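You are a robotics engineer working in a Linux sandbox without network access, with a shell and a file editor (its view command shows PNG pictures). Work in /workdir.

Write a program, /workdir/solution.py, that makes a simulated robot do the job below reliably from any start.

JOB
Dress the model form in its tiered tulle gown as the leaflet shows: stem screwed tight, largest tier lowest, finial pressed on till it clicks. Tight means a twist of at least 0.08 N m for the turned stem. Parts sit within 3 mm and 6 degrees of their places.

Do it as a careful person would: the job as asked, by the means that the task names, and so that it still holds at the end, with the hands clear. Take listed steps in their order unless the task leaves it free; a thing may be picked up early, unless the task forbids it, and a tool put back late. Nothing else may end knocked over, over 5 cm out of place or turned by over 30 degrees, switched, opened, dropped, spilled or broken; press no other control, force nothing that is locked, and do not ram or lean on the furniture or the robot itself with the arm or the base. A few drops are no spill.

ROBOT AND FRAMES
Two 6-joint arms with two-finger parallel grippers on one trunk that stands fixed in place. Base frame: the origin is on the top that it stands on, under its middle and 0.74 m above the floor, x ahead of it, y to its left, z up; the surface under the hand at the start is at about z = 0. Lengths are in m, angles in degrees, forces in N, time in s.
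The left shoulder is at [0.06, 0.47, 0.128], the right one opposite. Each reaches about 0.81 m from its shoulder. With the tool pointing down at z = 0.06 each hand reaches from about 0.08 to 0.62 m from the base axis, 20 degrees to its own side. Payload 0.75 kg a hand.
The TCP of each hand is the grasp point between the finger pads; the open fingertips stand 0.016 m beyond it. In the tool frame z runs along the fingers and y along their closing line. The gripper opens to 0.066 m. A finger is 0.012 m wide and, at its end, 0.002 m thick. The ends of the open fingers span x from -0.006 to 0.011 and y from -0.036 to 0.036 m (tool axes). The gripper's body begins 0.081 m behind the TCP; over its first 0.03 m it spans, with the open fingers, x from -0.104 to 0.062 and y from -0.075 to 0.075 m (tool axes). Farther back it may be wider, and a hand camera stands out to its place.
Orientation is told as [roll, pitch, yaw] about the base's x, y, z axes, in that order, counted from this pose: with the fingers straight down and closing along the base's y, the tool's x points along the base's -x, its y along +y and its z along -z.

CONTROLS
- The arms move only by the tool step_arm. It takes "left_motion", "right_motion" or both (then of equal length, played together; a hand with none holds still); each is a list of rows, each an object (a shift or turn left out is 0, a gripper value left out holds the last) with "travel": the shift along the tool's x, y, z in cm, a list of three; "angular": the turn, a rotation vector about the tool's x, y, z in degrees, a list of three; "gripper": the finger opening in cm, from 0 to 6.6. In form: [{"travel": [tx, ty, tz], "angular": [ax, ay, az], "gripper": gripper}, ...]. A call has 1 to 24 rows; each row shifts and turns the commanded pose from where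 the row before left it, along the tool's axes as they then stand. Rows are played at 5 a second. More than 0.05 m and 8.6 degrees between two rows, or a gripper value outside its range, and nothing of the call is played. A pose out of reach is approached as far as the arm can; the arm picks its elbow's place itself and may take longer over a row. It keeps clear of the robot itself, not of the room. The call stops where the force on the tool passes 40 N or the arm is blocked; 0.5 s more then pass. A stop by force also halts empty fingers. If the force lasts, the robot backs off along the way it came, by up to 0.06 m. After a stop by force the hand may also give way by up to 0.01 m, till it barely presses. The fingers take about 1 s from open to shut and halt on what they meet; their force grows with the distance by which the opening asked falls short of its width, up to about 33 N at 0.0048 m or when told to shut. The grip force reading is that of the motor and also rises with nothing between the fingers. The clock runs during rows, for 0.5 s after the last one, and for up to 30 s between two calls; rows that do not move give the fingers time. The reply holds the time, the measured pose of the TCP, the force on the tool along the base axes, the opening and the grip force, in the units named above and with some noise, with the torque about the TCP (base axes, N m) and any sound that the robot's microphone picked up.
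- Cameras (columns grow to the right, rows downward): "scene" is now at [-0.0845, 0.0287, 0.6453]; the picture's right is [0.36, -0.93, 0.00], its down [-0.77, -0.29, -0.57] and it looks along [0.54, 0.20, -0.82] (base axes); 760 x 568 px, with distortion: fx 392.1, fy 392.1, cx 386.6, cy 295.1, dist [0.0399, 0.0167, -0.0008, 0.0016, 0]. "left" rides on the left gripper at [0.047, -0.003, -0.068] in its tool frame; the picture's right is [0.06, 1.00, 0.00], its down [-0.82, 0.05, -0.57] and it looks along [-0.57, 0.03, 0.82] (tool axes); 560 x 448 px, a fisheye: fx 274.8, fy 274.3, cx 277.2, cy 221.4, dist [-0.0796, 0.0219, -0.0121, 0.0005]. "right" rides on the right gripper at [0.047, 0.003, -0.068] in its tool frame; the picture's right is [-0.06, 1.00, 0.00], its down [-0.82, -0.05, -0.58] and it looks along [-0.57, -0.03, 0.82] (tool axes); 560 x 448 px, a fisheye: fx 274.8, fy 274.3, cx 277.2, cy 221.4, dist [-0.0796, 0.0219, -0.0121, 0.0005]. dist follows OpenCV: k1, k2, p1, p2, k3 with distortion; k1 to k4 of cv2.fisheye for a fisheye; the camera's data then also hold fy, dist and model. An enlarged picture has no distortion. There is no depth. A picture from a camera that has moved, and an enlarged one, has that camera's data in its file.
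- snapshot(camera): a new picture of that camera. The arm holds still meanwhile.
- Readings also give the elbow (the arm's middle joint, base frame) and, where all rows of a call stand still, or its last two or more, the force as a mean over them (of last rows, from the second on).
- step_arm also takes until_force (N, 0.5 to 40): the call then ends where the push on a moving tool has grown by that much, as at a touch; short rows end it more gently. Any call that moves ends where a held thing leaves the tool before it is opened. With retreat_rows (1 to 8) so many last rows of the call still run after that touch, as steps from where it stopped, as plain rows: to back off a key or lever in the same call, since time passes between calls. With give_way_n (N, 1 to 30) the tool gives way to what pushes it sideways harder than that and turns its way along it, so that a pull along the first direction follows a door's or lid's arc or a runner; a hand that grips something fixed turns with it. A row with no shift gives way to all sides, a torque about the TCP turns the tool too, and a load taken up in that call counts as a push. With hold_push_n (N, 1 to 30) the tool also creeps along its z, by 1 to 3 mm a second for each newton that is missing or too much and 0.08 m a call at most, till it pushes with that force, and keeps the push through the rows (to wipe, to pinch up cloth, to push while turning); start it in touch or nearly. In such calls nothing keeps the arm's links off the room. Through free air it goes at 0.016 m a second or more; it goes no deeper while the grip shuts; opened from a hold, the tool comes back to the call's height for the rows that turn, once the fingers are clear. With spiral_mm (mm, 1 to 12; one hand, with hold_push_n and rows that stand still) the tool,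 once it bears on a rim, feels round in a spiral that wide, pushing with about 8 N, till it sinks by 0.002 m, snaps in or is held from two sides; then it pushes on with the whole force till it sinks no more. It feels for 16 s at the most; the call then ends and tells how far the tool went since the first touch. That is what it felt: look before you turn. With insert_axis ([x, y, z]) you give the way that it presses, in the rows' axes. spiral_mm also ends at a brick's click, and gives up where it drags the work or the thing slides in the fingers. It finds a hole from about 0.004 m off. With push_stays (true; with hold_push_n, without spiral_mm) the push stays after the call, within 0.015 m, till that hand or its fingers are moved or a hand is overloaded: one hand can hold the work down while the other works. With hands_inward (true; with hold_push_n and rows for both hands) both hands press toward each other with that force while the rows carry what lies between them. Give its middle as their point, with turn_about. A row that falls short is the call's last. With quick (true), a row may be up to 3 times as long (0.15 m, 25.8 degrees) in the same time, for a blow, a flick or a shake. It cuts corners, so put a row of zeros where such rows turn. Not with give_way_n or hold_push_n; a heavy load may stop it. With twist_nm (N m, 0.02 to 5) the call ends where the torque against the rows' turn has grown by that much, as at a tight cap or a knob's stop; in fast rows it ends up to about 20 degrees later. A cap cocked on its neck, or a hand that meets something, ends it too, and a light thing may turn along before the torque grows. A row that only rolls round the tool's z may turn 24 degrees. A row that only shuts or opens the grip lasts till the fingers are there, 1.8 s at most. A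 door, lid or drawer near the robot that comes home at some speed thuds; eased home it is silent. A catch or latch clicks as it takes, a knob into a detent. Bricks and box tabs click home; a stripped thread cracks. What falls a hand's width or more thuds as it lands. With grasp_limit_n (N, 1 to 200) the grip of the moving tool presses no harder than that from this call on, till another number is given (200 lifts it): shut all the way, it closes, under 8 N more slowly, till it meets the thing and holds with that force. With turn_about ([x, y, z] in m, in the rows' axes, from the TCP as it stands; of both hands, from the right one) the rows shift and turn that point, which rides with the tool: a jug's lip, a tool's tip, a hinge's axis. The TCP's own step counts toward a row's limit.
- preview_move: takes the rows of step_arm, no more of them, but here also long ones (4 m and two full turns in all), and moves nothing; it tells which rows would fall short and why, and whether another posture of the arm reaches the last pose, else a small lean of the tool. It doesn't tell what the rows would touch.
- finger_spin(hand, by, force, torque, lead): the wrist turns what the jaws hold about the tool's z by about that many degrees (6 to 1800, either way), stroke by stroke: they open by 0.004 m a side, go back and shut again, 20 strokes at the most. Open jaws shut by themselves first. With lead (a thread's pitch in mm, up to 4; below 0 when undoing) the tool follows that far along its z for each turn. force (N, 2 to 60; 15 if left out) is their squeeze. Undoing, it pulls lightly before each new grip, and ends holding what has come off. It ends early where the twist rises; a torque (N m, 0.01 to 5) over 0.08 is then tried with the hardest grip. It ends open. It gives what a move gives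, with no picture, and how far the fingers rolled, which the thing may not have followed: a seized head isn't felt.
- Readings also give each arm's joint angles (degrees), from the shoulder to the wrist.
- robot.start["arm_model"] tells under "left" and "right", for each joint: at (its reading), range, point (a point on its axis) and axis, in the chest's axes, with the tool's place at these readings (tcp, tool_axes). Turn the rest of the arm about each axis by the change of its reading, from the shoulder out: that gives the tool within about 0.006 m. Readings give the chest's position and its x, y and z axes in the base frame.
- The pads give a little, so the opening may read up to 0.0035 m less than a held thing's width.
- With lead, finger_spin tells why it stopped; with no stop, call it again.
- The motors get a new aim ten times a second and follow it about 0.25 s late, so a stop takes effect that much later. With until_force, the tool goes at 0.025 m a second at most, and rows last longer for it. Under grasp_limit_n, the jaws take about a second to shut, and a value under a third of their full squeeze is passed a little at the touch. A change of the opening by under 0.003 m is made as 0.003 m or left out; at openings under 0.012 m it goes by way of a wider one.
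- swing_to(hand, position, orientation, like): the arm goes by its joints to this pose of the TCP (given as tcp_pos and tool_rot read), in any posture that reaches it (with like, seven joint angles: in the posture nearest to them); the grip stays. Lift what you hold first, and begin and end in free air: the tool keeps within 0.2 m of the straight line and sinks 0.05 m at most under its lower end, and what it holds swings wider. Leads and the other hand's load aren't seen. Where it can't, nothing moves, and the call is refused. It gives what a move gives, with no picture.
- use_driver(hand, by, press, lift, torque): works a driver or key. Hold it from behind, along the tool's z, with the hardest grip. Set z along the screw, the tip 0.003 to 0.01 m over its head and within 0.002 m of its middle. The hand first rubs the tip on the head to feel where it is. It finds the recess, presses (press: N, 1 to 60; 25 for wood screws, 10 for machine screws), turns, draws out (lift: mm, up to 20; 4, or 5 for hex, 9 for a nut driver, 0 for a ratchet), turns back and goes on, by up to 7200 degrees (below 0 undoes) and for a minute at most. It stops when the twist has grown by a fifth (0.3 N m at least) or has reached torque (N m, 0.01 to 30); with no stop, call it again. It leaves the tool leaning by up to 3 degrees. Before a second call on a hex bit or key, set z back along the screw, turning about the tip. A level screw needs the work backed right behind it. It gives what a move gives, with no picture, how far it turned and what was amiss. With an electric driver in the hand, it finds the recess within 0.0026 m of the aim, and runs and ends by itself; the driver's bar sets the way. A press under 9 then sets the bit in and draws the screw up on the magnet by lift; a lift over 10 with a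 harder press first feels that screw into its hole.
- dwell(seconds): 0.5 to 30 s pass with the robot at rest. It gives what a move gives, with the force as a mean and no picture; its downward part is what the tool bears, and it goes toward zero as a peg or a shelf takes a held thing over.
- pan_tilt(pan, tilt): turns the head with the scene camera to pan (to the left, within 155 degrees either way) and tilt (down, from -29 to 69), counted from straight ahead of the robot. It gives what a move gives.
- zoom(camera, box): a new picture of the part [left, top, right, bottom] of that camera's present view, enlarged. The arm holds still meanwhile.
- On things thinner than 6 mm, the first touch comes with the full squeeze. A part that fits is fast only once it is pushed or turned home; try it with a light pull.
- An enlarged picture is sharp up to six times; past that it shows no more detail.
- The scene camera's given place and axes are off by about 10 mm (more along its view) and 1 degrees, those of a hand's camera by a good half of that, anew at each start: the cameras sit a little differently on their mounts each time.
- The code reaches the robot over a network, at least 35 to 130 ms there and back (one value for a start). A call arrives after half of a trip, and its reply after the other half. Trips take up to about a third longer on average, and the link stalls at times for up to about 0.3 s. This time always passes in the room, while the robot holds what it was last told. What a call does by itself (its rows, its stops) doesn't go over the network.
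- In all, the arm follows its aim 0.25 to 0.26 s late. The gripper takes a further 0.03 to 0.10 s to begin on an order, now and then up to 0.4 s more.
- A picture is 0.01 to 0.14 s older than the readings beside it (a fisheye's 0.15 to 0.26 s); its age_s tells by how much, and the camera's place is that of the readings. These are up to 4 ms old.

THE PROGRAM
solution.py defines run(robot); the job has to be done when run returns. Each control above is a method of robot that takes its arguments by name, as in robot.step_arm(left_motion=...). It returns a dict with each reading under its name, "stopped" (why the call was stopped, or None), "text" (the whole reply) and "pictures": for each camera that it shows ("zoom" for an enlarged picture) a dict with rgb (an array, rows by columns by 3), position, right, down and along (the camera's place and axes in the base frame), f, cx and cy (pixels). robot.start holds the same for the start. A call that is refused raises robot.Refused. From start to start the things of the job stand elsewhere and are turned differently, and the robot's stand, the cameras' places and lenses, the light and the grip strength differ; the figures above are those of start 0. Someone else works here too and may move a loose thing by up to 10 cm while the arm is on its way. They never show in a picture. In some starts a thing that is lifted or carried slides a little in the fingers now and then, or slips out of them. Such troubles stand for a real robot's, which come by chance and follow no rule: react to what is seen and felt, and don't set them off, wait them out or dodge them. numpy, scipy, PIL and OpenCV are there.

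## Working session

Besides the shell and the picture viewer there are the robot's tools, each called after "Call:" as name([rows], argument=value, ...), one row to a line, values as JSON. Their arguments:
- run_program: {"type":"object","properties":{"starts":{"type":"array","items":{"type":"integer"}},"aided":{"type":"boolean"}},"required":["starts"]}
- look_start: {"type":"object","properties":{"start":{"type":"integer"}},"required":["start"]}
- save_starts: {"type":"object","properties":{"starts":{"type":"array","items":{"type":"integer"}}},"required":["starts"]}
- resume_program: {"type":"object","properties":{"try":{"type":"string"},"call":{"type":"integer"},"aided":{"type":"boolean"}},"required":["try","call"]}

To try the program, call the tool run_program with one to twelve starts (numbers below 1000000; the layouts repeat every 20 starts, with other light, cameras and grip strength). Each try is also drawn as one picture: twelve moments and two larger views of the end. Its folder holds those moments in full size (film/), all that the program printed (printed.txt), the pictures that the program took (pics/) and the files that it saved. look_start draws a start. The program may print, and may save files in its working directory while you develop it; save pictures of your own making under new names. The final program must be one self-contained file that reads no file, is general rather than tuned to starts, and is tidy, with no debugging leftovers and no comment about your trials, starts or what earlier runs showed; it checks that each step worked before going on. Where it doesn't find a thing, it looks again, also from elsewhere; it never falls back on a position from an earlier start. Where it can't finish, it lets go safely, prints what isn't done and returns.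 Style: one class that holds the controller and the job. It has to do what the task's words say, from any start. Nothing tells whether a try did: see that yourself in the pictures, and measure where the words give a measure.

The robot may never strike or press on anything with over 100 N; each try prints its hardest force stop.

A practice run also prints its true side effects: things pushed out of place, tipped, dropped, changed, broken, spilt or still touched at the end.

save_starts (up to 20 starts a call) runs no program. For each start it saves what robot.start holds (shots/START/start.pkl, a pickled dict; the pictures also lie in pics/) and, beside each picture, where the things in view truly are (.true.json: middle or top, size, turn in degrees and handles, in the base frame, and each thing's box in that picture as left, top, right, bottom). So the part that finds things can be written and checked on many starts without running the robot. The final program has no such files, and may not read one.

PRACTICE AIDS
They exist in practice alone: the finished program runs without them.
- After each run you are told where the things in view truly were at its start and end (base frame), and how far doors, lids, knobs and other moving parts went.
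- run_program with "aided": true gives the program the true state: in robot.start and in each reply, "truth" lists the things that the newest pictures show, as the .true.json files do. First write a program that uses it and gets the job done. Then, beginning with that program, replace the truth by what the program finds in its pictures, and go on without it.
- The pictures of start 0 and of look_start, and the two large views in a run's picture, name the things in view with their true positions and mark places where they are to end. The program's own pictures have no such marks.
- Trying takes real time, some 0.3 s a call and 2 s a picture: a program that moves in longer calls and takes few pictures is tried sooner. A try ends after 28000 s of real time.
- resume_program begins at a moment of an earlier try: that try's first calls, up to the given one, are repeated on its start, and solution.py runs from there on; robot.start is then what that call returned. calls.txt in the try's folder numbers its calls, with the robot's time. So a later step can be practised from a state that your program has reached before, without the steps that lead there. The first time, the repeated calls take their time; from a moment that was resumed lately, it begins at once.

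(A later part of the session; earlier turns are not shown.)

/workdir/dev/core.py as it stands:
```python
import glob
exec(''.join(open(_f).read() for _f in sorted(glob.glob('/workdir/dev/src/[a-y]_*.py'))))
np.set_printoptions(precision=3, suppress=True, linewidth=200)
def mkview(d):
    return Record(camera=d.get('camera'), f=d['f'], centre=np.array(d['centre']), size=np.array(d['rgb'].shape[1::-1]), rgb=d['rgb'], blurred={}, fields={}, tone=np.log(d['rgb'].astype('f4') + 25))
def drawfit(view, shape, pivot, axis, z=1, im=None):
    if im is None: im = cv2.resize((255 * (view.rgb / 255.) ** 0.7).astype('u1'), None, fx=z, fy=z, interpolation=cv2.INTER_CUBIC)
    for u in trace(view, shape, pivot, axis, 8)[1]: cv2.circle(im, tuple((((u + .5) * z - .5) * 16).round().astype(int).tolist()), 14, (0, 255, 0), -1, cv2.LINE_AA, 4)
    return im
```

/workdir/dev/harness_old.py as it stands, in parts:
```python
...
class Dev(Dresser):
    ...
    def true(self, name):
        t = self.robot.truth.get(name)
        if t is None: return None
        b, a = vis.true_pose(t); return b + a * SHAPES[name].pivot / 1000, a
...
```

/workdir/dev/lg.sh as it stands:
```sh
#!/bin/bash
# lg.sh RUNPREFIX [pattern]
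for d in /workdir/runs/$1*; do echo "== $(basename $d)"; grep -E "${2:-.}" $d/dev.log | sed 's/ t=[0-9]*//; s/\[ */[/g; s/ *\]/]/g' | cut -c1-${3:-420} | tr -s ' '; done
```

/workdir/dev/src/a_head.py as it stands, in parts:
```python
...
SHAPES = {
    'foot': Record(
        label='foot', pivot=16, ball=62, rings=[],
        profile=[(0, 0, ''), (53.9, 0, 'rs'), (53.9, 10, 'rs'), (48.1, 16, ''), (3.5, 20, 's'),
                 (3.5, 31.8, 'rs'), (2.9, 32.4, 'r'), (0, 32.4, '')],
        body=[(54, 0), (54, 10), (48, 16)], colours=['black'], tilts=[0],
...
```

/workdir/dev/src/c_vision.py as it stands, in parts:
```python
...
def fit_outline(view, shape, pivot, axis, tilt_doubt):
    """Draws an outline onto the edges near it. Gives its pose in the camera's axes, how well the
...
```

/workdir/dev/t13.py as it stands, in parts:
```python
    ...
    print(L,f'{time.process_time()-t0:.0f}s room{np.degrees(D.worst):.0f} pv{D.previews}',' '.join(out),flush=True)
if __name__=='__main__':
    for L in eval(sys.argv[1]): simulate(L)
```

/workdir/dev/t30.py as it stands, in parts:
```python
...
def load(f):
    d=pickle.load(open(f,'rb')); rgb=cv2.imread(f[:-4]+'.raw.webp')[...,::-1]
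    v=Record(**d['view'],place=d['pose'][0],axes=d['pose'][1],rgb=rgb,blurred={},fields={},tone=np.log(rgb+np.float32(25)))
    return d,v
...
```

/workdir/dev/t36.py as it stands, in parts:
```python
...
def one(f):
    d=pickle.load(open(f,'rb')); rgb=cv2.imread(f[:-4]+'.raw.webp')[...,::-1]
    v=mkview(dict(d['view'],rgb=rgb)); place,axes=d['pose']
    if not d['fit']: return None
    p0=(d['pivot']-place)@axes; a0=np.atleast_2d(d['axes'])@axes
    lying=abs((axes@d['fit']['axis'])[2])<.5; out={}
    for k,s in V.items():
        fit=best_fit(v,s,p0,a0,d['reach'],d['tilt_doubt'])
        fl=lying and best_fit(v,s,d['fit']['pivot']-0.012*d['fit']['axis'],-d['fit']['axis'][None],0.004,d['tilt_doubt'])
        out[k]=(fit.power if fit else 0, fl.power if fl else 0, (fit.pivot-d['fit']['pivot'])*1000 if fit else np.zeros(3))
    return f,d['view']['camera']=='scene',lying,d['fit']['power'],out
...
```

View /workdir/runs/045_start131/film.png

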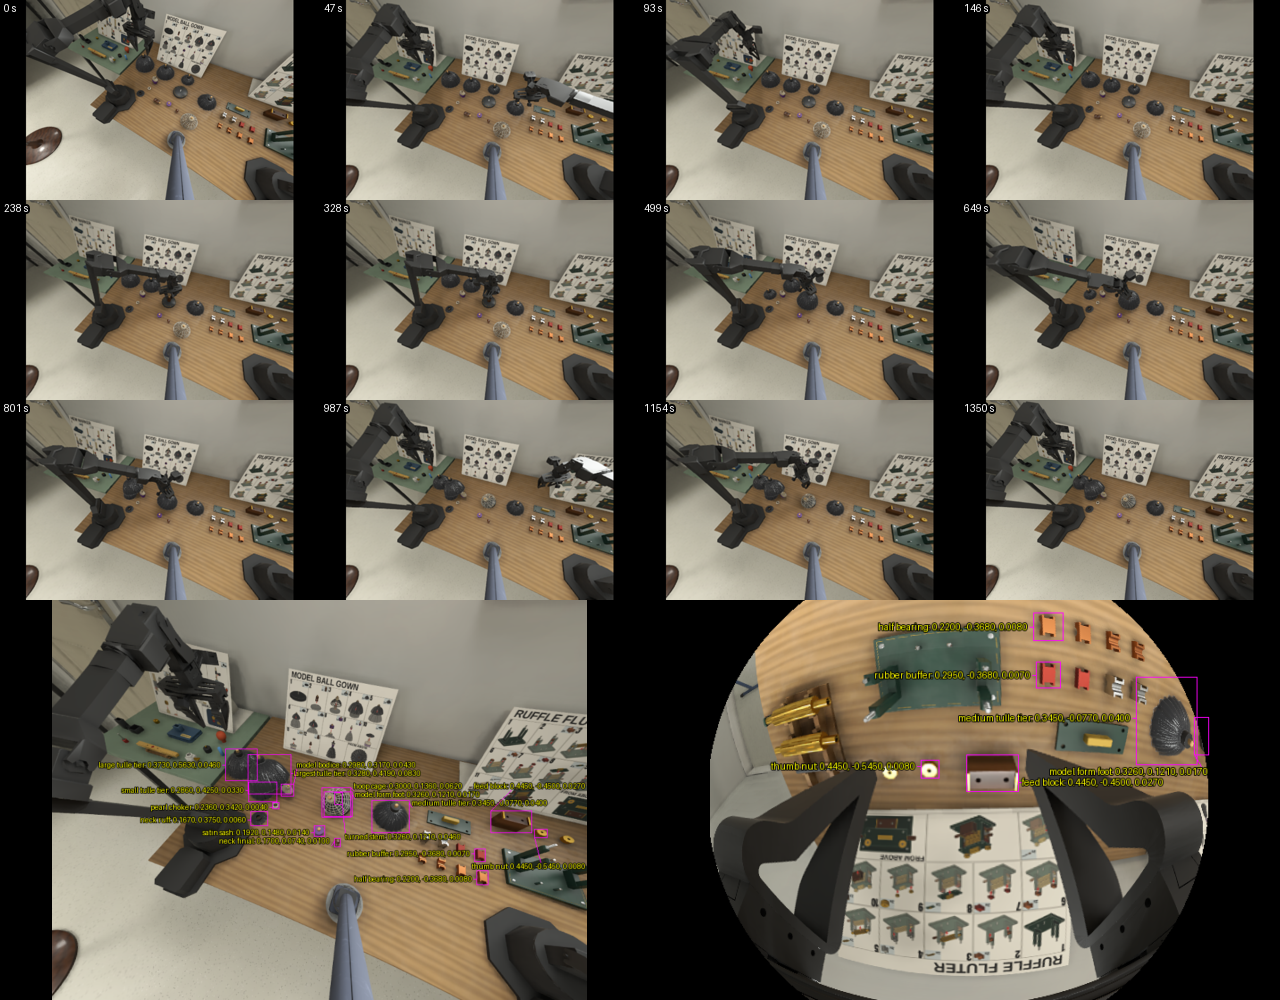

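```bash
cd /workdir/dev; ./lg.sh 045_start132 'MOVE|PRINT|DONE|picked|fit .* bodice|NOTE|LOWER|guesses bod' 200 | sed -n '/DONE sash/,/DONE bodice/p'; for s in 134 137; do ./lg.sh 045_start$s 'PRINT|DONE|fit .* (stem|foot)|NOTE|LOWER|SCREW' 520 | sed -n '/LOWER stem/,/DONE stem/p'; done
```

```text
[497] DONE sash [317.1 21. 186.1] None
[502] fit scene bodice r4 pw 0.79 at [252.3 572.8 14.2] mv [-2. -2. 4.4] tilt 114.0 dt 1.1
[564] MOVE bodice left from [254. 575. 10.] to [305. 375. 25.] lean -5.0 28.0 
[566] fit left bodice r15 pw 0.63 at [258.6 582.2 5.5] mv [4.3 7.4 -4.4] tilt 112.7 dt 2.1
[571] fit left bodice r8 pw 0.40 at [255.5 578.9 27.6] mv [-2.2 -1.8 -1.8] tilt 108.5 dt 5.3
[571] picked load [1.9 0.1 16.7] F [0.36 0.88 -2.78] w 13.9 ff 18.4
[573] fit left bodice r8 pw 0.16 at [304. 379.7 51.6] mv [-3.1 4.9 -3.5] tilt 78.9 dt 2.9
[574] fit left bodice r20 pw 0.32 at [307.1 379.3 56.1] mv [-0. 4.5 1.1] tilt 44.8 dt 1.5
[574] PRINT Setback: the bodice is not in the fingers
[635] MOVE bodice left from [259. 582. 6.] to [305. 375. 25.] lean -3.0 28.0 
[637] fit left bodice r8 pw 0.17 at [303.5 378.7 50.7] mv [-0.9 2.6 -6.9] tilt 79.1 dt 2.5
[638] fit left bodice r20 pw 0.30 at [305.4 377.7 59.3] mv [1. 1.6 1.7] tilt 44.4 dt 1.9
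[638] PRINT Setback: the bodice is not in the fingers
[699] MOVE bodice left from [259. 582. 6.] to [335. 300. 25.] lean -3.0 28.0 
[701] fit left bodice r8 pw 0.22 at [332.7 301.3 47.4] mv [-1.1 3.8 -8.4] tilt 74.8 dt 6.7
[702] fit left bodice r20 pw 0.37 at [333.7 296.6 57.2] mv [-0. -0.9 1.4] tilt 73.3 dt 3.9
[708] fit left bodice r15 pw 0.33 at [335.4 301.2 11.1] mv [-0.9 2.5 -14.] tilt 84.8 dt 3.0
[708] PRINT Setback: the bodice did not stay where it was put
[714] fit left bodice r20 pw 0.16 at [312.6 23.5 236.7] mv [-4.5 2.5 -17.3] tilt 4.0 dt 4.0
[717] fit right bodice r20 pw 0.20 at [327.1 21.3 253.5] mv [10. 0.3 -0.5] tilt 2.3 dt 2.3
[726] guesses bodice 112 [(62, [333.0, 300.0, 14.0]), (2, [278.0, 309.0, 10.0])]
[727] fit scene bodice r4 pw 0.79 at [330.3 298. 16.7] mv [-2.5 -1.6 3.2] tilt 108.4 dt 0.4
[762] MOVE bodice left from [333. 300. 13.] to [335. 300. 25.] lean -18.0 8.0 
[764] fit left bodice r15 pw 0.45 at [334.6 302.1 1.] mv [2.1 2.7 -12.3] tilt 108.5 dt 0.6
[772] fit left bodice r8 pw 0.31 at [334.6 303.8 26.3] mv [0.6 0.7 1.3] tilt 105.0 dt 4.4
[773] fit left bodice r20 pw 0.33 at [321.4 307.9 14.3] mv [-12.5 4.8 -10.7] tilt 97.1 dt 1.1
[773] picked load [7. 4.4 31.7] F [-0.21 -0.45 -2.62] w 13.9 ff 18.3
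[775] fit left bodice r8 pw 0.35 at [332.9 300. 52.6] mv [-0.8 0.1 -3.4] tilt 88.7 dt 6.9
[780] fit left bodice r15 pw 0.29 at [321.7 299. 12.7] mv [-14.3 -3. -11.3] tilt 84.3 dt 3.1
[780] PRINT Setback: the bodice did not stay where it was put
[786] fit left bodice r20 pw 0.20 at [312.4 8.9 272.9] mv [-4.7 -12.1 18.9] tilt 3.3 dt 3.3
[789] fit right bodice r20 pw 0.20 at [312.5 18.7 268.7] mv [-4.6 -2.3 14.7] tilt 1.6 dt 1.6
[798] guesses bodice 82 [(9, [331.0, 280.0, 20.0])]
[798] guesses bodice 112 [(87, [339.0, 286.0, 13.0]), (78, [339.0, 286.0, 13.0])]
[799] fit scene bodice r4 pw 0.63 at [341.3 287.6 9.5] mv [2.3 1.5 -3.9] tilt 107.9 dt 0.1
[811] MOVE bodice left from [339. 286. 13.] to [335. 465. 25.] lean -18.0 8.0 
[813] fit left bodice r15 pw 0.43 at [340.7 289.6 -0.9] mv [2. 3.5 -14.2] tilt 108.4 dt 0.9
[818] fit left bodice r8 pw 0.38 at [342.7 289.2 22.8] mv [2.1 -1.3 0.8] tilt 101.8 dt 6.6
[818] picked load [-2.7 0.5 15.8] F [-0.29 -0.1 -2.71] w 13.9 ff 17.9
[820] fit left bodice r8 pw 0.39 at [334.4 464.2 57.] mv [-0.7 -0.1 1.4] tilt 83.5 dt 1.9
[826] fit left bodice r15 pw 0.50 at [329.5 464.6 29.2] mv [-7.3 0.1 4.8] tilt 79.7 dt 2.4
[831] MOVE bodice left from [330. 465. 29.] FORM [317. 21. 254.] lean -28.0 52.0 
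[833] fit left bodice r15 pw 0.52 at [330.4 464.5 27.9] mv [0.9 -0.2 -1.3] tilt 79.6 dt 0.2
[838] fit left bodice r8 pw 0.44 at [329.4 464.2 50.5] mv [-0.5 -0.1 1.] tilt 79.5 dt 0.7
[838] picked load [0.4 0.3 12.4] F [0.31 0.31 -3.11] w 13.7 ff 20.2
[840] fit left bodice r8 pw 0.47 at [315.6 22.3 294.7] mv [-0.2 0.1 -1.3] tilt 0.3 dt 0.3
[850] LOWER bodice left -0.6 -1.0,-0.5,27.8:1.5 0.7,-0.4,18.7:1.6 -0.1,0.9,15.0:0.7 -0.2,1.5,13.5:1.5 1.0,0.2,13.2:1.4 -1.0,-0.3,9.7:2.0 0.4,0.9,7.2:1.4 0.4,0.5,1.8:1.5 0.5,-0.7,-0.5:2.6 0.8,-1.1,-0.6
[853] fit left bodice r10 pw 0.48 at [315.7 23.5 255.3] mv [-1.5 2.5 1.3] tilt 1.1 dt 1.1
[853] DONE bodice [316. 23. 254.4] None
[376] LOWER stem left 3.1 -0.1,-0.2,29.6:1.5 -1.1,-1.7,20.4:1.1 0.1,-3.1,17.7:1.2 -0.8,0.1,13.0:0.8 -0.5,0.9,9.8:1.4 -0.4,0.9,7.6:1.8 -0.1,0.3,4.7:10.2 0.4,-0.5,3.1:12.8
[379] fit left stem r10 pw 0.54 at [351.6 102.3 51.3] mv [-0.2 0.3 5.3] tilt 0.1 dt 0.1
[382] fit left stem r15 pw 0.59 at [351.4 102.4 50.7] mv [-0.1 0.2 -0.5] tilt 0.1 dt 0.0
[387] fit left stem r6 pw 0.50 at [352. 101.8 50.3] mv [0.5 -0.6 -0.4] tilt 0.2 dt 0.2
[415] fit left stem r6 pw 0.54 at [352. 101.4 48.6] mv [0.6 -1. -2.2] tilt 0.2 dt 0.2
[439] fit left stem r6 pw 0.54 at [351.9 101.4 48.3] mv [0.5 -1. -2.4] tilt 0.4 dt 0.4
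[464] fit left stem r6 pw 0.53 at [351.5 101.1 47.4] mv [0.1 -1.3 -3.3] tilt 0.2 dt 0.2
[497] SCREW | 1 0 2 2 1 -1 0 -1 -2 3 0 5 2 3 6 -1 <F7 ff33> | 5 3 0 2 1 0 3 3 0 2 -1 2 2 0 0 2 <F0 ff33> | 2 0 1 -1 -1 -2 1 3 2 2 2 1 6 1 -1 1 <F10 ff33> | 0 3 1 2 4 7 3 1 4 7 -3 5 17 (13) (10) (6) (15) 28 (25) (15) (21) (18) <F0 ff33>
[498] fit left stem r10 pw 0.60 at [352.3 102. 49.5] mv [0.5 -0. 3.5] tilt 0.4 dt 0.4
[498] PRINT Setback: the turned stem does not sit in its place
[503] fit left stem r20 pw 0.60 at [351. 102.3 47.5] mv [-0.7 0.3 1.5] tilt 0.3 dt 0.3
[504] fit scene foot r8 pw 0.52 at [350.7 101.5 17.2] mv [-1.1 -0.5 1.1] tilt 0.7 dt 0.7
[509] fit left stem r15 pw 0.58 at [350.5 102.1 46.7] mv [-0.6 -0.1 -0.8] tilt 0.1 dt 0.1
[518] fit left stem r6 pw 0.52 at [351.5 101.6 46.7] mv [0.9 -0.5 0.1] tilt 0.2 dt 0.2
[534] SCREW | 15 (10) (6) (5) 24 (20) (20) (16) (10) <F8 ff33>
[535] fit left stem r10 pw 0.53 at [351.3 101.1 47.6] mv [-0.5 -0.8 1.6] tilt 0.8 dt 0.8
[535] DONE stem [351.5 101.4 46.5] None
[140] LOWER stem left 2.5 0.6,-1.4,28.8:1.7 0.8,0.7,20.7:1.6 -0.1,-0.1,16.6:1.2 0.7,0.0,13.9:1.8 0.2,0.6,10.0:0.6 0.2,0.3,8.1:1.0 -0.1,-0.0,3.9:10.0 0.1,-0.5,2.5:15.5
[143] fit left stem r10 pw 0.59 at [285.7 59.3 50.7] mv [-0.4 0.6 4.7] tilt 0.2 dt 0.2
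[146] fit left stem r15 pw 0.63 at [285.5 59.3 50.6] mv [-0.2 -0.1 -0.] tilt 0.1 dt 0.1
[150] fit left stem r6 pw 0.54 at [285.5 58.5 50.] mv [0.1 -0.7 -0.6] tilt 0.5 dt 0.5
[178] fit left stem r6 pw 0.54 at [286.6 57.2 49.1] mv [1.1 -2. -1.5] tilt 0.3 dt 0.3
[208] fit left stem r6 pw 0.52 at [287.4 55.6 48.2] mv [2. -3.7 -2.5] tilt 0.3 dt 0.3
[232] fit left stem r6 pw 0.49 at [287. 55.6 47.3] mv [1.5 -3.7 -3.4] tilt 0.3 dt 0.3
[260] SCREW | -1 2 1 7 4 4 2 1 4 4 3 2 3 3 1 1 <F3 ff31> | 2 4 6 5 5 4 0 3 2 -2 0 4 7 0 -3 0 <F-0 ff32> | 2 2 3 3 3 2 1 3 0 3 3 1 -2 1 3 5 <F6 ff31> | 3 5 7 6 2 2 2 2 2 5 2 3 -3 11 (11) (6) 28 (26) (27) (18) (20) <F5 ff31>
[261] fit left stem r10 pw 0.57 at [286.9 53.4 47.] mv [0.8 -5.3 1.] tilt 0.3 dt 0.3
[265] fit right stem r20 pw 0.52 at [285.7 50.8 49.2] mv [-0.4 -8. 3.2] tilt 0.8 dt 0.8
[265] PRINT Setback: the turned stem does not sit in its place
[270] fit left stem r20 pw 0.62 at [286.5 54.1 47.2] mv [0.4 -4.6 1.2] tilt 0.3 dt 0.3
[271] fit scene foot r8 pw 0.49 at [286. 53. 17.7] mv [-0.1 -5.8 1.7] tilt 0.9 dt 0.9
[274] fit scene stem r4 pw 0.65 at [281.5 52.5 53.1] mv [-5.1 -1.6 5.9] tilt 0.8 dt 0.6
[279] fit left stem r15 pw 0.61 at [286.3 53.6 46.8] mv [-0.2 -0.5 -0.3] tilt 0.2 dt 0.2
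[284] fit left stem r6 pw 0.53 at [286.5 53.3 46.5] mv [0.2 -0.3 -0.3] tilt 0.4 dt 0.4
[297] SCREW | 39 (37) (32) (34) (28) <F3 ff31>
[298] fit left stem r10 pw 0.48 at [286.2 52.9 47.2] mv [-0.8 -0.2 1.2] tilt 0.7 dt 0.7
[298] DONE stem [286.4 53.1 46.3] None
```

```bash
cd /workdir/dev; ./lg.sh 045_start135 'MOVE|PRINT|DONE|picked|fit .* ruff|NOTE|LOWER' 200 | sed -n '/DONE bodice/,/DONE ruff/p'; ./lg.sh 045_start137 'MOVE|PRINT|DONE|picked|fit .* finial|NOTE|LOWER' 200 | sed -n '/DONE choker/,/DONE fin/p';  ./lg.sh 045_start131 'MOVE|PRINT|DONE|picked|fit .* stem|NOTE|LOWER' 200 | sed -n '1,/PRINT/p'; ./lg.sh 04[45] 'PRESS' 150 | grep -v ==
```

```text
[531] DONE bodice [297.4 82.9 254.] None
[541] MOVE ruff left from [237. 431. 7.] FORM [297. 83. 248.] lean -0.0 -0.0 
[543] fit left ruff r15 pw 0.43 at [237.1 431. 7.9] mv [-0.3 0.1 0.9] tilt 1.5 dt 1.5
[547] PRINT Setback: the neck ruff is not in the fingers
[553] fit left ruff r20 pw 0.40 at [298.4 81.4 246.6] mv [1.2 -1.4 -1.1] tilt 1.0 dt 1.0
[555] fit left ruff r20 pw 0.36 at [296.9 82.6 246.7] mv [-0.2 -0.3 -1.] tilt 1.0 dt 1.0
[566] fit scene ruff r4 pw 0.42 at [263.5 515.3 6.9] mv [-0.1 -0.2 -0.1] tilt 1.7 dt 1.7
[569] MOVE ruff left from [263. 515. 7.] FORM [297. 83. 248.] lean 10.0 10.0 
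[571] fit left ruff r15 pw 0.43 at [263.4 515.7 6.9] mv [0.1 0.6 -0.1] tilt 0.3 dt 0.3
[580] fit left ruff r8 pw 0.54 at [263.4 514.6 29.9] mv [0.4 -0.1 -0.] tilt 0.4 dt 0.3
[580] picked load [-0.7 -0.1 15.6] F [-0.22 -0.3 -2.78] w 24.0 ff 18.7
[583] fit left ruff r8 pw 0.64 at [295.6 85. 301.7] mv [0. -0.9 0.1] tilt 0.7 dt 0.2
[596] LOWER ruff left -1.0 -1.2,-0.0,36.8:3.2 -0.6,-0.9,28.1:2.1 -0.2,0.3,22.9:3.1 1.0,0.2,20.9:3.1 -0.3,0.2,18.6:2.9 -0.3,0.1,14.6:2.1 -1.1,0.4,9.3:2.6 -0.5,0.4,5.9:2.8 0.1,-0.4,-0.1:2.7 -0.5,0.5,-0.
[599] fit left ruff r10 pw 0.53 at [297.3 82.8 246.7] mv [0.2 0. -1.] tilt 0.6 dt 0.6
[599] DONE ruff [297.2 83. 247.3] None
[640] DONE choker [286.2 53.9 255.7] None
[828] MOVE finial left from [199. 492. 10.] to [290. 420. 10.] lean 0.0 -0.0 
[830] fit left finial r15 pw 0.06 at [184.4 483.9 7.] mv [-14.4 -8.6 -3.1] tilt 93.7 dt 4.1
[830] PRINT Setback: the finial is not where it was
[836] fit left finial r20 pw 0.43 at [280.3 64.2 265.3] mv [-5.7 10.5 -7.7] tilt 14.1 dt 14.1
[839] fit right finial r20 pw 0.30 at [281. 45.8 259.9] mv [-5. -7.9 -13.1] tilt 3.1 dt 3.1
[849] fit scene finial r4 pw 0.56 at [196.8 403.7 9.3] mv [-0. 0.1 -0.6] tilt 90.0 dt 1.1
[1067] MOVE finial left from [196. 403. 10.] to [275. 375. 10.] lean -10.0 10.0 END 
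[1069] fit left finial r15 pw 0.57 at [196.9 403.5 8.9] mv [0.4 0.1 -1.] tilt 89.4 dt 0.7
[1077] fit left finial r8 pw 0.59 at [195.4 403.9 34.3] mv [0.2 -0.8 1.] tilt 91.1 dt 1.7
[1077] picked load [0. 4.4 10.6] F [-0.01 -0.38 -2.63] w 25.4 ff 21.2
[1079] fit left finial r8 pw 0.59 at [275.5 375.2 40.8] mv [-0.4 0. -0.6] tilt 89.6 dt 0.2
[1084] fit left finial r15 pw 0.57 at [273.4 373.4 9.8] mv [-2.3 -0.1 0.5] tilt 89.6 dt 0.7
[1089] MOVE finial left from [273. 373. 10.] FORM [286. 54. 273.] lean -38.0 52.0 
[1091] fit left finial r15 pw 0.56 at [273.4 373.6 9.] mv [-0.1 0.2 -0.8] tilt 89.7 dt 0.2
[1098] fit left finial r8 pw 0.57 at [273. 374.3 32.9] mv [-0.1 -0.3 0.3] tilt 89.8 dt 0.3
[1098] picked load [0.2 -0.2 15.1] F [-0.27 0.22 -2.65] w 18.9 ff 20.2
[1100] fit left finial r8 pw 0.64 at [282.3 56.6 308.1] mv [-0.2 0.1 -1.1] tilt 0.2 dt 0.7
[1111] LOWER finial left 1.3 0.2,0.4,21.0:1.5 0.2,0.0,15.6:1.7 -0.7,-0.4,13.1:2.2 1.6,0.3,9.2:1.8 -0.2,-0.3,8.3:1.6 -0.8,-0.4,7.4:1.9 1.2,0.4,3.7:1.9 0.4,-0.6,1.4:3.2 0.4,-0.8,1.3:5.2 0.3,-1.0,1.3:6.7
[1114] fit left finial r10 pw 0.63 at [286.1 54.2 274.6] mv [0.1 0.2 1.6] tilt 0.7 dt 0.7
[1117] fit left finial r15 pw 0.66 at [286.1 54.2 275.2] mv [-0. 0. 0.5] tilt 0.6 dt 0.1
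 [1137] step_arm NOTE heard: snap
[1142] fit left finial r10 pw 0.64 at [286.1 54.4 273.7] mv [0.1 0.5 0.7] tilt 0.5 dt 0.5
[1142] DONE finial [286.2 54.3 273.3] None
== 045_start131
[13] fit scene stem r4 pw 0.53 at [176.6 248.9 24.] mv [-4.3 -3.9 9.7] tilt 92.5 dt 0.8
[95] MOVE stem left from [169. 224. 14.] to [155. 210. 26.] lean -38.0 52.0 
[97] fit left stem r15 pw 0.01 at [157.8 223.1 5.9] mv [-10.9 -0.4 -7.6] tilt 89.3 dt 1.6
[97] PRINT Setback: the turned stem is not where it was
[1001] PRESS 293.7:6:w12.8 293.7:8:w12.8 293.7:4:w12.8 293.6:5:w12.8 293.5:8:w12.8 293.5:10:w12.8 293.3:13:w12.8 293.1:14:w12.8 291.9:16:w12.8 292.1:8
[617] PRESS 294.5:3:w13.0 294.3:7:w13.0 294.3:3:w13.0 294.1:7:w13.0 294.1:8:w13.0 294.0:10:w13.0 293.9:14:w13.0 293.7:15:w13.0 292.9:17:w13.0 292.8:10
[851] PRESS 294.0:5:w13.2 293.8:5:w13.2 293.5:6:w13.2 293.4:6:w13.2 293.2:9:w13.2 293.2:12:w13.2 293.0:15:w13.2 291.7:16:w13.2 289.3:19:w13.2 289.6:2:
[886] PRESS 294.9:5:w13.0 294.8:5:w13.0 294.8:9:w13.0 294.7:11:w13.0 293.4:16:w13.0 293.6:2:w13.0
[898] PRESS 293.0:3:w13.3 293.2:5:w13.3 293.3:0:w13.3 293.1:4:w13.3 292.8:12:w13.3 292.8:13:w13.3 292.5:13:w13.3 292.5:13:w13.3 292.6:13:w13.3 292.3:1
[817] PRESS 294.9:5:w13.1 294.8:5:w13.1 294.7:7:w13.1 294.5:11:w13.1 294.4:13:w13.1 293.0:14:w13.1 293.0:6:w13.1
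[1088] PRESS 294.4:2:w13.1 294.2:5:w13.1 294.1:1:w13.1 293.9:5:w13.1 293.6:16:w13.1 293.1:14:w13.1 293.0:13:w13.1 291.7:14:w13.1 291.3:15:w13.1 291.4:
[1016] PRESS 294.9:4:w13.0 294.8:5:w13.0 294.7:10:w13.0 294.5:14:w13.0 294.4:11:w13.0 294.3:11:w13.0 294.4:12:w13.0 291.6:12:w12.7 292.9:10:w12.7 291.
[1519] PRESS 294.1:4:w13.1 294.1:6:w13.1 293.8:8:w13.1 293.5:8:w13.1 293.5:10:w13.1 293.8:12:w13.1 293.3:13:w13.1 292.2:16:w13.1 292.6:10:w13.1 292.8:
[947] PRESS 293.7:3:w13.0 293.2:0:w13.0 293.1:2:w13.0 293.2:6:w13.0 293.0:9:w13.0 293.0:10:w13.0 291.7:13:w13.0 291.7:8:w13.0
[736] PRESS 293.6:4:w12.9 293.4:4:w12.9 293.2:6:w12.9 293.1:8:w12.9 293.0:11:w12.9 292.1:18:w12.9 292.4:4:w12.9
[1594] PRESS 293.9:7:w13.0 294.0:8:w13.0 293.8:10:w13.0 293.7:14:w13.0 291.6:19:w13.1 291.6:6:w13.1
[744] PRESS 293.5:4:w13.0 293.4:5:w13.0 293.2:7:w13.0 293.1:3:w13.0 293.0:3:w13.0 292.8:14:w13.0 292.8:14:w13.0 292.8:14:w13.0 293.1:15:w13.0 292.7:18
[1044] PRESS 295.2:4:w13.2 294.8:3:w13.2 295.0:2:w13.2 294.7:5:w13.2 294.7:4:w13.2 294.6:9:w13.2 294.4:12:w13.2 294.1:10:w13.2 293.0:16:w13.2 291.6:17
[647] PRESS 293.2:4:w13.0 293.1:8:w13.0 293.0:11:w13.0 292.9:14:w13.0 292.9:12:w13.0 292.8:14:w13.0 291.9:17:w13.0 291.7:11:w13.0 292.2:4:w13.0
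[942] PRESS 294.0:4:w13.3 293.6:5:w13.3 293.6:7:w13.3 293.5:9:w13.3 293.3:15:w13.3 292.2:11:w13.3 292.3:4:w12.9
[692] PRESS 293.8:4:w13.2 293.7:2:w13.2 293.4:5:w13.2 293.3:6:w13.2 293.2:8:w13.2 293.2:8:w13.2 292.9:12:w13.2 292.9:13:w13.2 292.1:9:w13.2 291.1:10:w
[988] PRESS 293.4:4:w13.0 293.4:5:w13.0 293.4:4:w13.0 293.2:4:w13.0 293.1:5:w13.0 293.1:7:w13.0 292.9:15:w13.0 292.7:13:w13.0 292.4:15:w13.0 291.2:19:
[1141] PRESS 294.4:4:w13.0 294.2:7:w13.1 294.1:5:w13.1 294.2:1:w13.1 294.2:1:w13.1 293.9:0:w13.1 293.8:3:w13.1 293.8:3:w13.1 293.9:4:w13.1 293.8:13:w1
[654] PRESS 293.4:4:w13.1 293.3:6:w13.1 293.1:7:w13.1 293.0:10:w13.1 292.9:12:w13.1 293.0:11:w13.1 292.9:13:w13.1 292.8:14:w13.1 291.9:16:w13.1 292.1:
[983] PRESS 293.2:4:w13.0 293.1:5:w13.0 293.1:-0:w13.0 293.2:2:w13.0 292.8:10:w13.0 292.6:12:w13.0 292.5:14:w13.0 292.5:16:w13.0 291.4:12:w13.0 291.4:
[721] PRESS 294.5:4:w13.0 294.3:9:w13.0 294.4:7:w13.0 294.4:6:w13.0 294.4:6:w13.0 294.3:5:w13.0 294.2:7:w13.0 292.9:18:w13.0 293.3:4:w13.0
[857] PRESS 294.2:7:w13.3 294.4:8:w13.3 294.3:13:w13.3 293.2:13:w13.3 292.1:14:w13.3 291.9:14:w13.3 290.1:15:w13.3 289.3:21:w13.3 289.5:6:w13.3
```

```bash
cd /workdir/runs/045_start132/fits; python3 - <<'EOF'
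import cv2,numpy as np,glob
ns=[566,571,573,574,702,708,764,772,773,775,780,820]
ims=[]
for n in ns:
    im=cv2.resize(cv2.imread(glob.glob(f'{n:04d}_left_bodice.jpg')[0]),(480,384)); cv2.putText(im,str(n),(5,25),0,0.8,(255,255,255),2); ims.append(im)
cv2.imwrite('/workdir/view/m.png',np.vstack([np.hstack(ims[i:i+4]) for i in (0,4,8)]))
EOF
```

```text
(no output)
```

View /workdir/view/m.png

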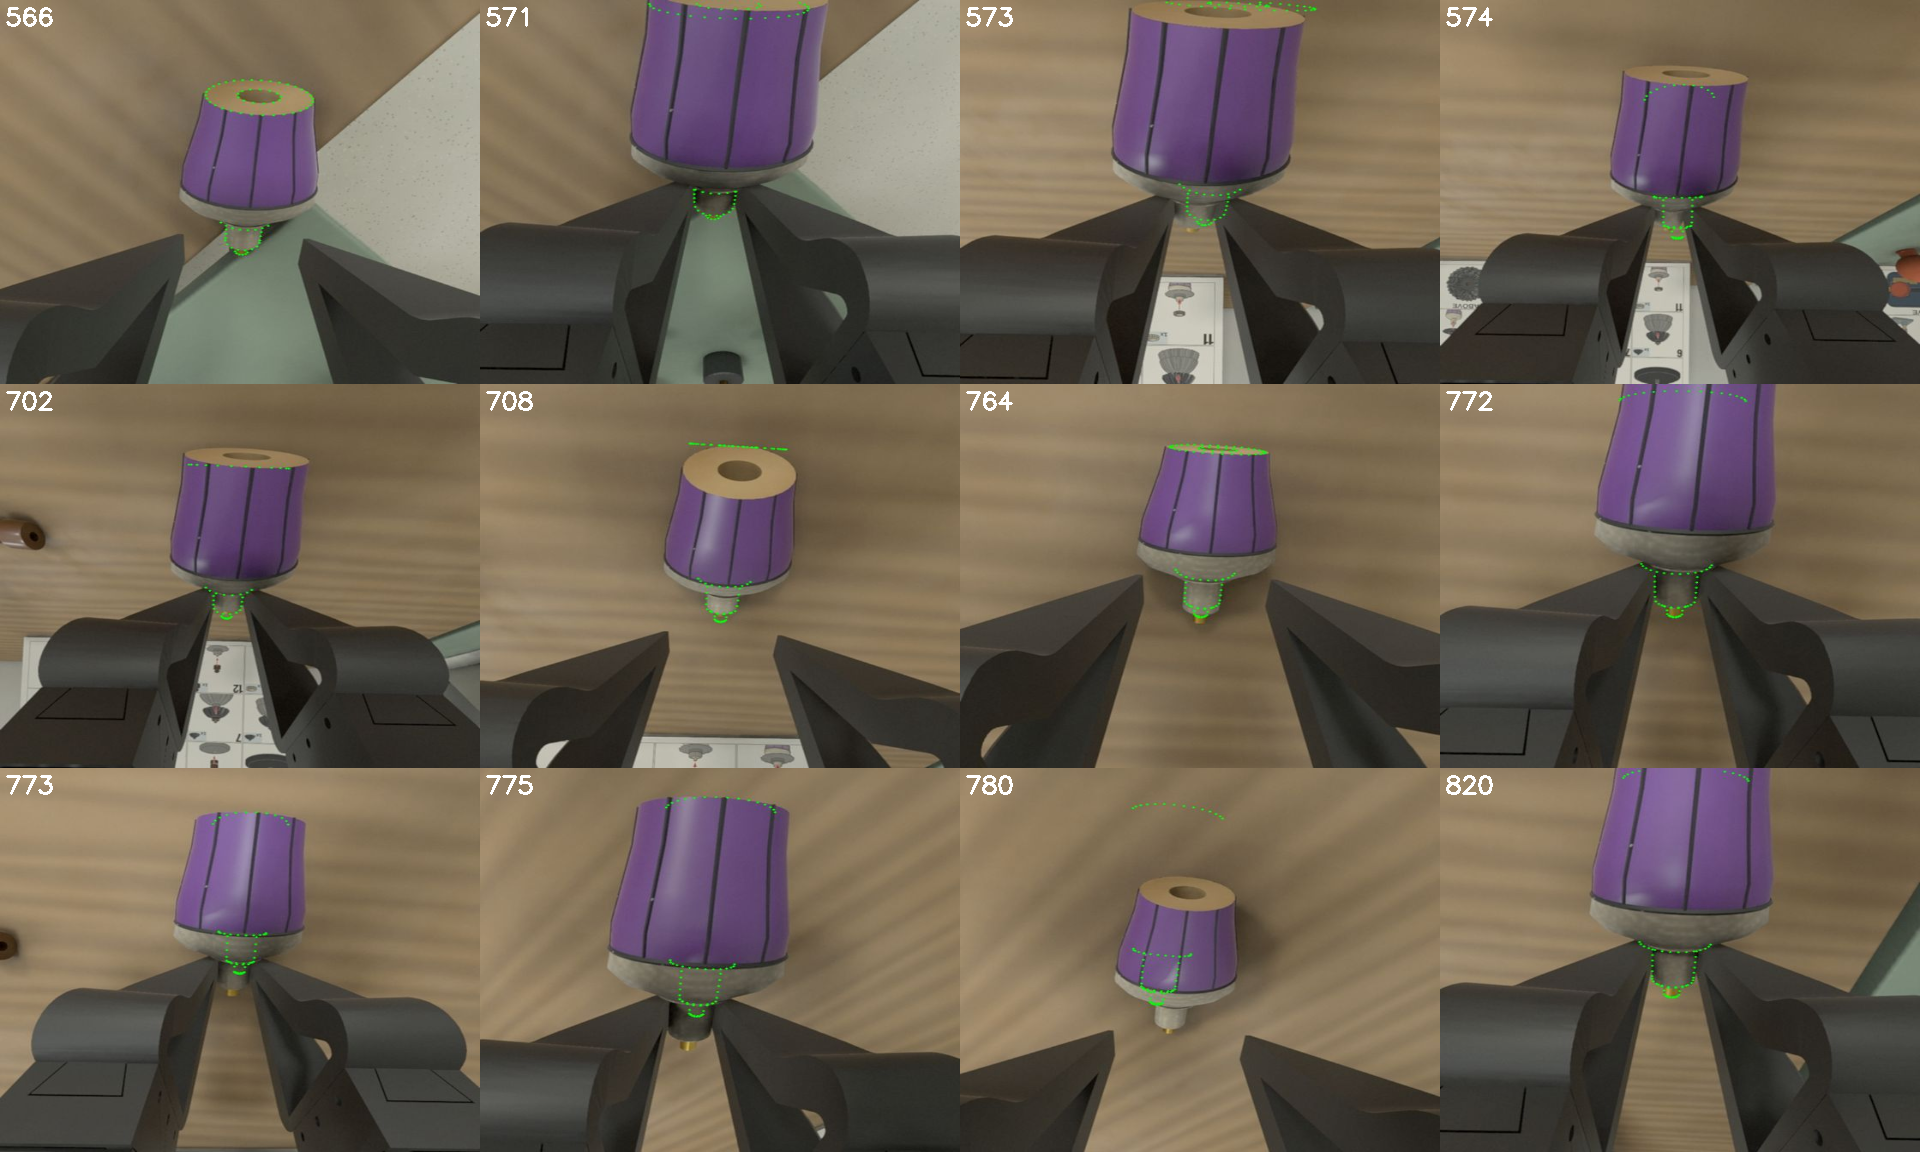

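```bash
cd /workdir/dev; python3 - <<'EOF'
import json,glob,pickle,numpy as np
print({k:v for k,v in json.load(open('dims.json')).items() if 'bod' in k})
for L in (0,1,12):
    d=json.load(open(f'/workdir/shots/{L}/pics/000_scene.true.json')); d=d if isinstance(d,list) else d['things']
    for t in d:
        if 'bodice' in t['name']: print(t)
import collections
C=collections.Counter(); F=[]
for f in sorted(glob.glob('/workdir/runs/0[2-4]*/fits/*_bodice.pkl')):
    try: d=pickle.load(open(f,'rb'))
    except Exception as e: continue
    a=np.atleast_2d(d['axes']); a=a[len(a)//2]
    if abs(a[2])<.7: C[f.split('/')[3],d['view']['camera']]+=1; F.append(f)
print(C); pickle.dump(F,open('/tmp/lyingb.pkl','wb'))
EOF
```

```text
{}
{'name': 'model bodice', 'centre': [0.134, 0.168, 0.04], 'size': [0.052, 0.04, 0.08], 'yaw': 169.0, 'tilt': 0, 'foot_top_z': [0.0, 0.08], 'box': [345, 378, 374, 412]}
{'name': 'model bodice', 'centre': [0.102, 0.139, 0.04], 'size': [0.052, 0.04, 0.08], 'yaw': -157.0, 'tilt': 0, 'foot_top_z': [0.0, 0.08], 'box': [344, 343, 368, 374]}
{'name': 'model bodice', 'centre': [0.247, 0.559, 0.014], 'size': [0.052, 0.04, 0.08], 'yaw': 130.0, 'tilt': 112, 'foot_top_z': [-0.019, 0.047], 'box': [205, 263, 230, 287]}
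Counter({('045_start132', 'left'): 20, ('045_start131', 'scene'): 17, ('045_start132', 'scene'): 14, ('040_start92', 'scene'): 13, ('038_start72', 'scene'): 12, ('038_start72', 'left'): 6, ('040_start92', 'left'): 6, ('045_start131', 'left'): 5})
```

```bash
cd /workdir/dev; python3 - <<'EOF'
import cv2,numpy as np,glob,pickle
F=pickle.load(open('/tmp/lyingb.pkl','rb'))
H=[f for f in F if 'left' in f.split('/')[-1] and '132' not in f]
S=[f for f in F if 'scene' in f.split('/')[-1]]
S=[S[i] for i in (0,12,25,30,42,-2,-1)]
ims=[]
for f in H+S:
    d=pickle.load(open(f,'rb'))
    im=cv2.resize(cv2.imread(f[:-4]+'.jpg'),(320,256)); cv2.putText(im,f.split('/')[3][-3:]+' '+f.split('/')[-1][:4]+' %.2f r%d'%(d['fit']['power'] if d['fit'] else 0,d['reach']*1000),(5,20),0,0.6,(255,255,255),2); ims.append(im)
while len(ims)%6: ims.append(ims[0]*0)
cv2.imwrite('/workdir/view/m.png',np.vstack([np.hstack(ims[i:i+6]) for i in range(0,len(ims),6)]))
EOF
```

```text
(no output)
```

View /workdir/view/m.png

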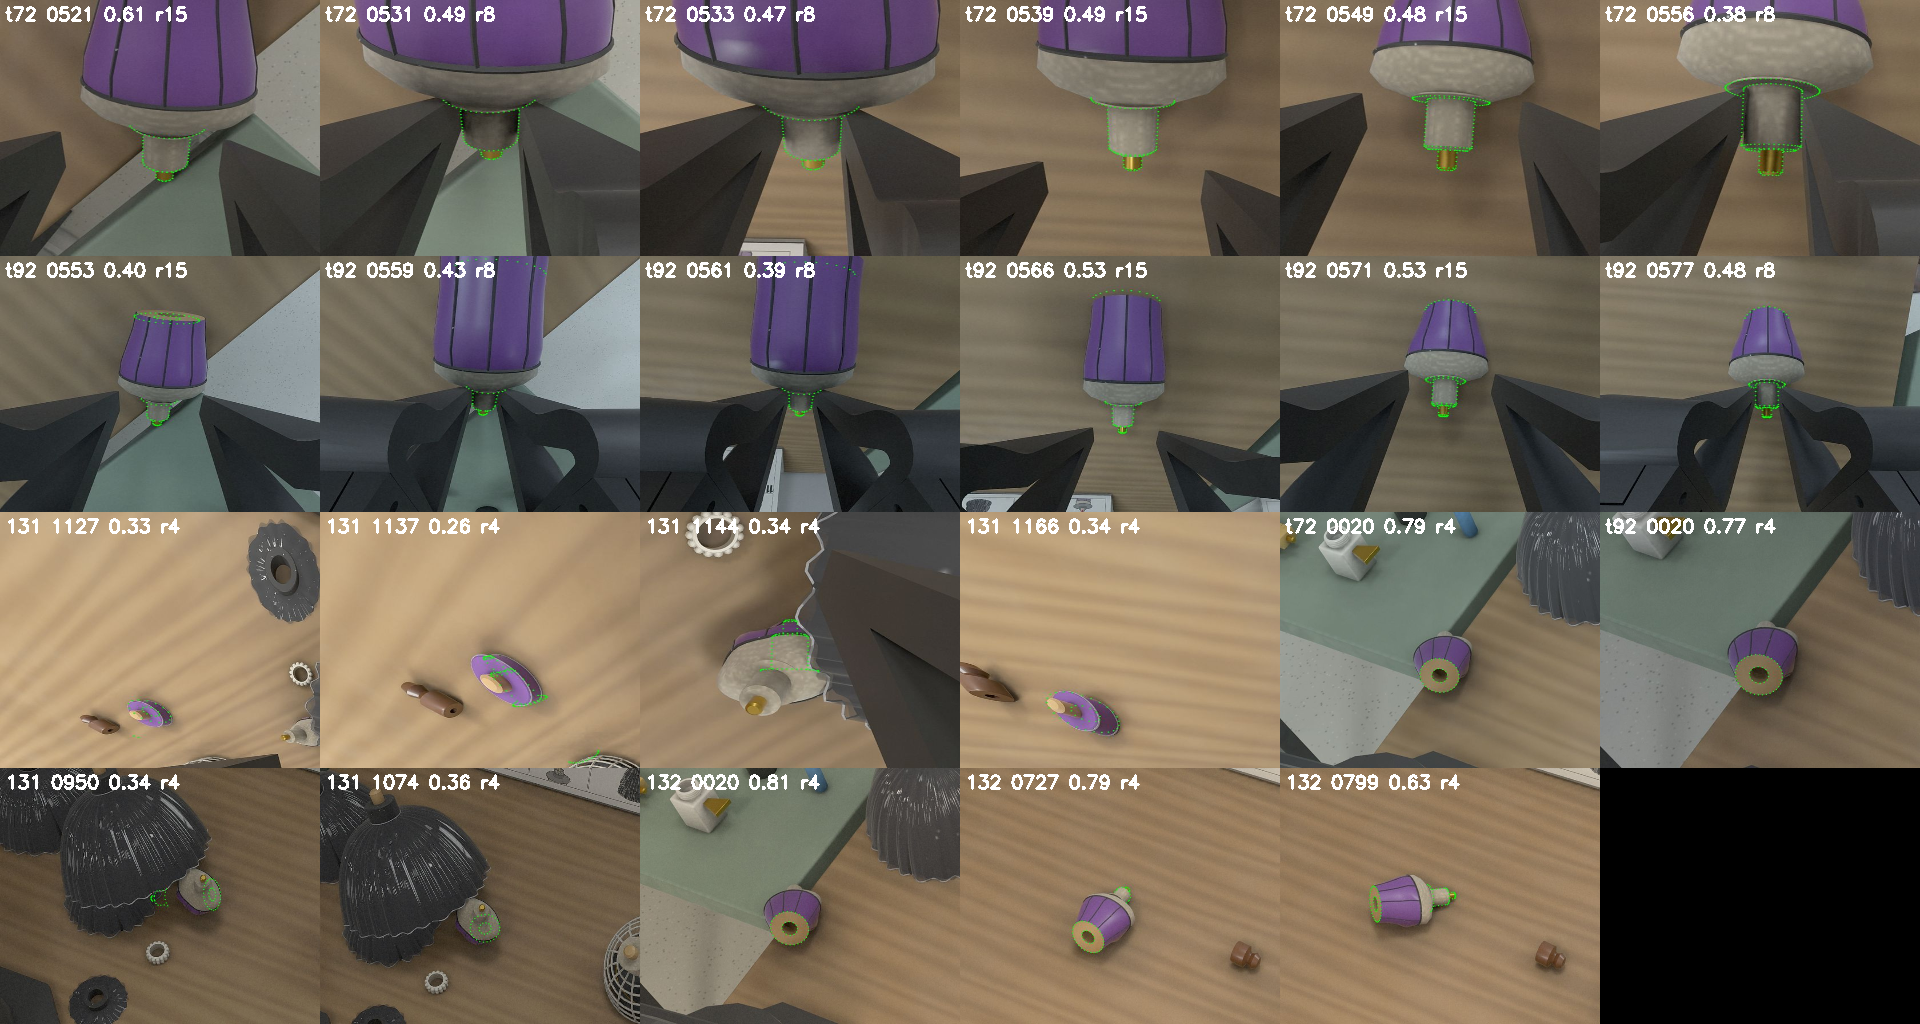

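```bash
cd /workdir/dev; cat > t37.py <<'EOF'
import sys,pickle,glob,copy
from core import *
S=SHAPES['bodice']
def var(r,zs=(0,10,20,30,41),sh=(24,47)):
    s=copy.deepcopy(S); P=S.profile
    s.profile=P[:3]+[(r[0],0,'rs')]+[(a,z,'s') for a,z in zip(r[1:-1],zs[1:-1])]+[(r[-1],zs[-1],'')]+P[5:]; return s
def load(f):
    d=pickle.load(open(f,'rb')); rgb=cv2.imread(f[:-4]+'.raw.webp')[...,::-1]
    d['v']=mkview(dict(d['view'],rgb=rgb)); d['f']=f; return d
good=[load(glob.glob(f'/workdir/runs/{r}/fits/{n:04d}_left_bodice.pkl')[0]) for r,ns in (('045_start132',(566,764,813,820,826,833,838)),('040_start92',(553,559,571,577))) for n in ns]
def score(r,show=False):
    s=var(r); out=[]
    for d in good:
        fit=fit_outline(d['v'],s,d['fit']['pivot'],d['fit']['axis'],.15)
        if fit: fit=fit_outline(d['v'],s,fit.pivot,fit.axis,.15)
        out.append(fit)
    if show: return s,out
    return np.mean([f.power for f in out if f])
if __name__=='__main__':
    best=max(([15.5+w,15.5+w+(b-15.5-w)*.2,15.5+w+(b-15.5-w)*.5,15.5+w+(b-15.5-w)*.8,b] for b in (22,23,24,25,26) for w in (0,.7,1.5)),key=score); r=np.array(best); sc=score(r); print(r,sc)
    for step in (1,.5,.5,.25):
        for i in range(5):
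            for sg in (1,-1):
                while True:
                    q=r.copy(); q[i]+=sg*step; s2=score(q)
                    if s2>sc: r,sc=q,s2
                    else: break
        print(r,sc,flush=True)
    s,out=score(r,True); ims=[]
    for d,f in zip(good,out):
        im=cv2.resize(drawfit(d['v'],s,f.pivot,f.axis)[...,::-1],(480,384)); place,axes=d['pose']
        cv2.putText(im,'%.2f z%.1f t%.0f'%(f.power,1000*(place+axes@f.pivot)[2],np.degrees(np.arccos((axes@f.axis)[2]))),(5,25),0,0.8,(255,255,255),2); ims.append(im)
    ims.append(ims[0]*0)
    cv2.imwrite('/workdir/view/m.png',np.vstack([np.hstack(ims[i:i+4]) for i in (0,4,8)]))
EOF
time python3 t37.py
```

```text
[16.2  18.16 21.1  24.04 26.  ] 0.52778536
[16.2  18.16 21.1  24.04 26.  ] 0.52778536
[16.2  18.16 21.1  23.54 26.  ] 0.5281963
[16.2  18.16 21.1  23.54 26.  ] 0.5281963
[15.95 18.16 21.1  23.79 26.25] 0.5337196
real	0m18.500s
user	0m18.173s
sys	0m0.182s
```

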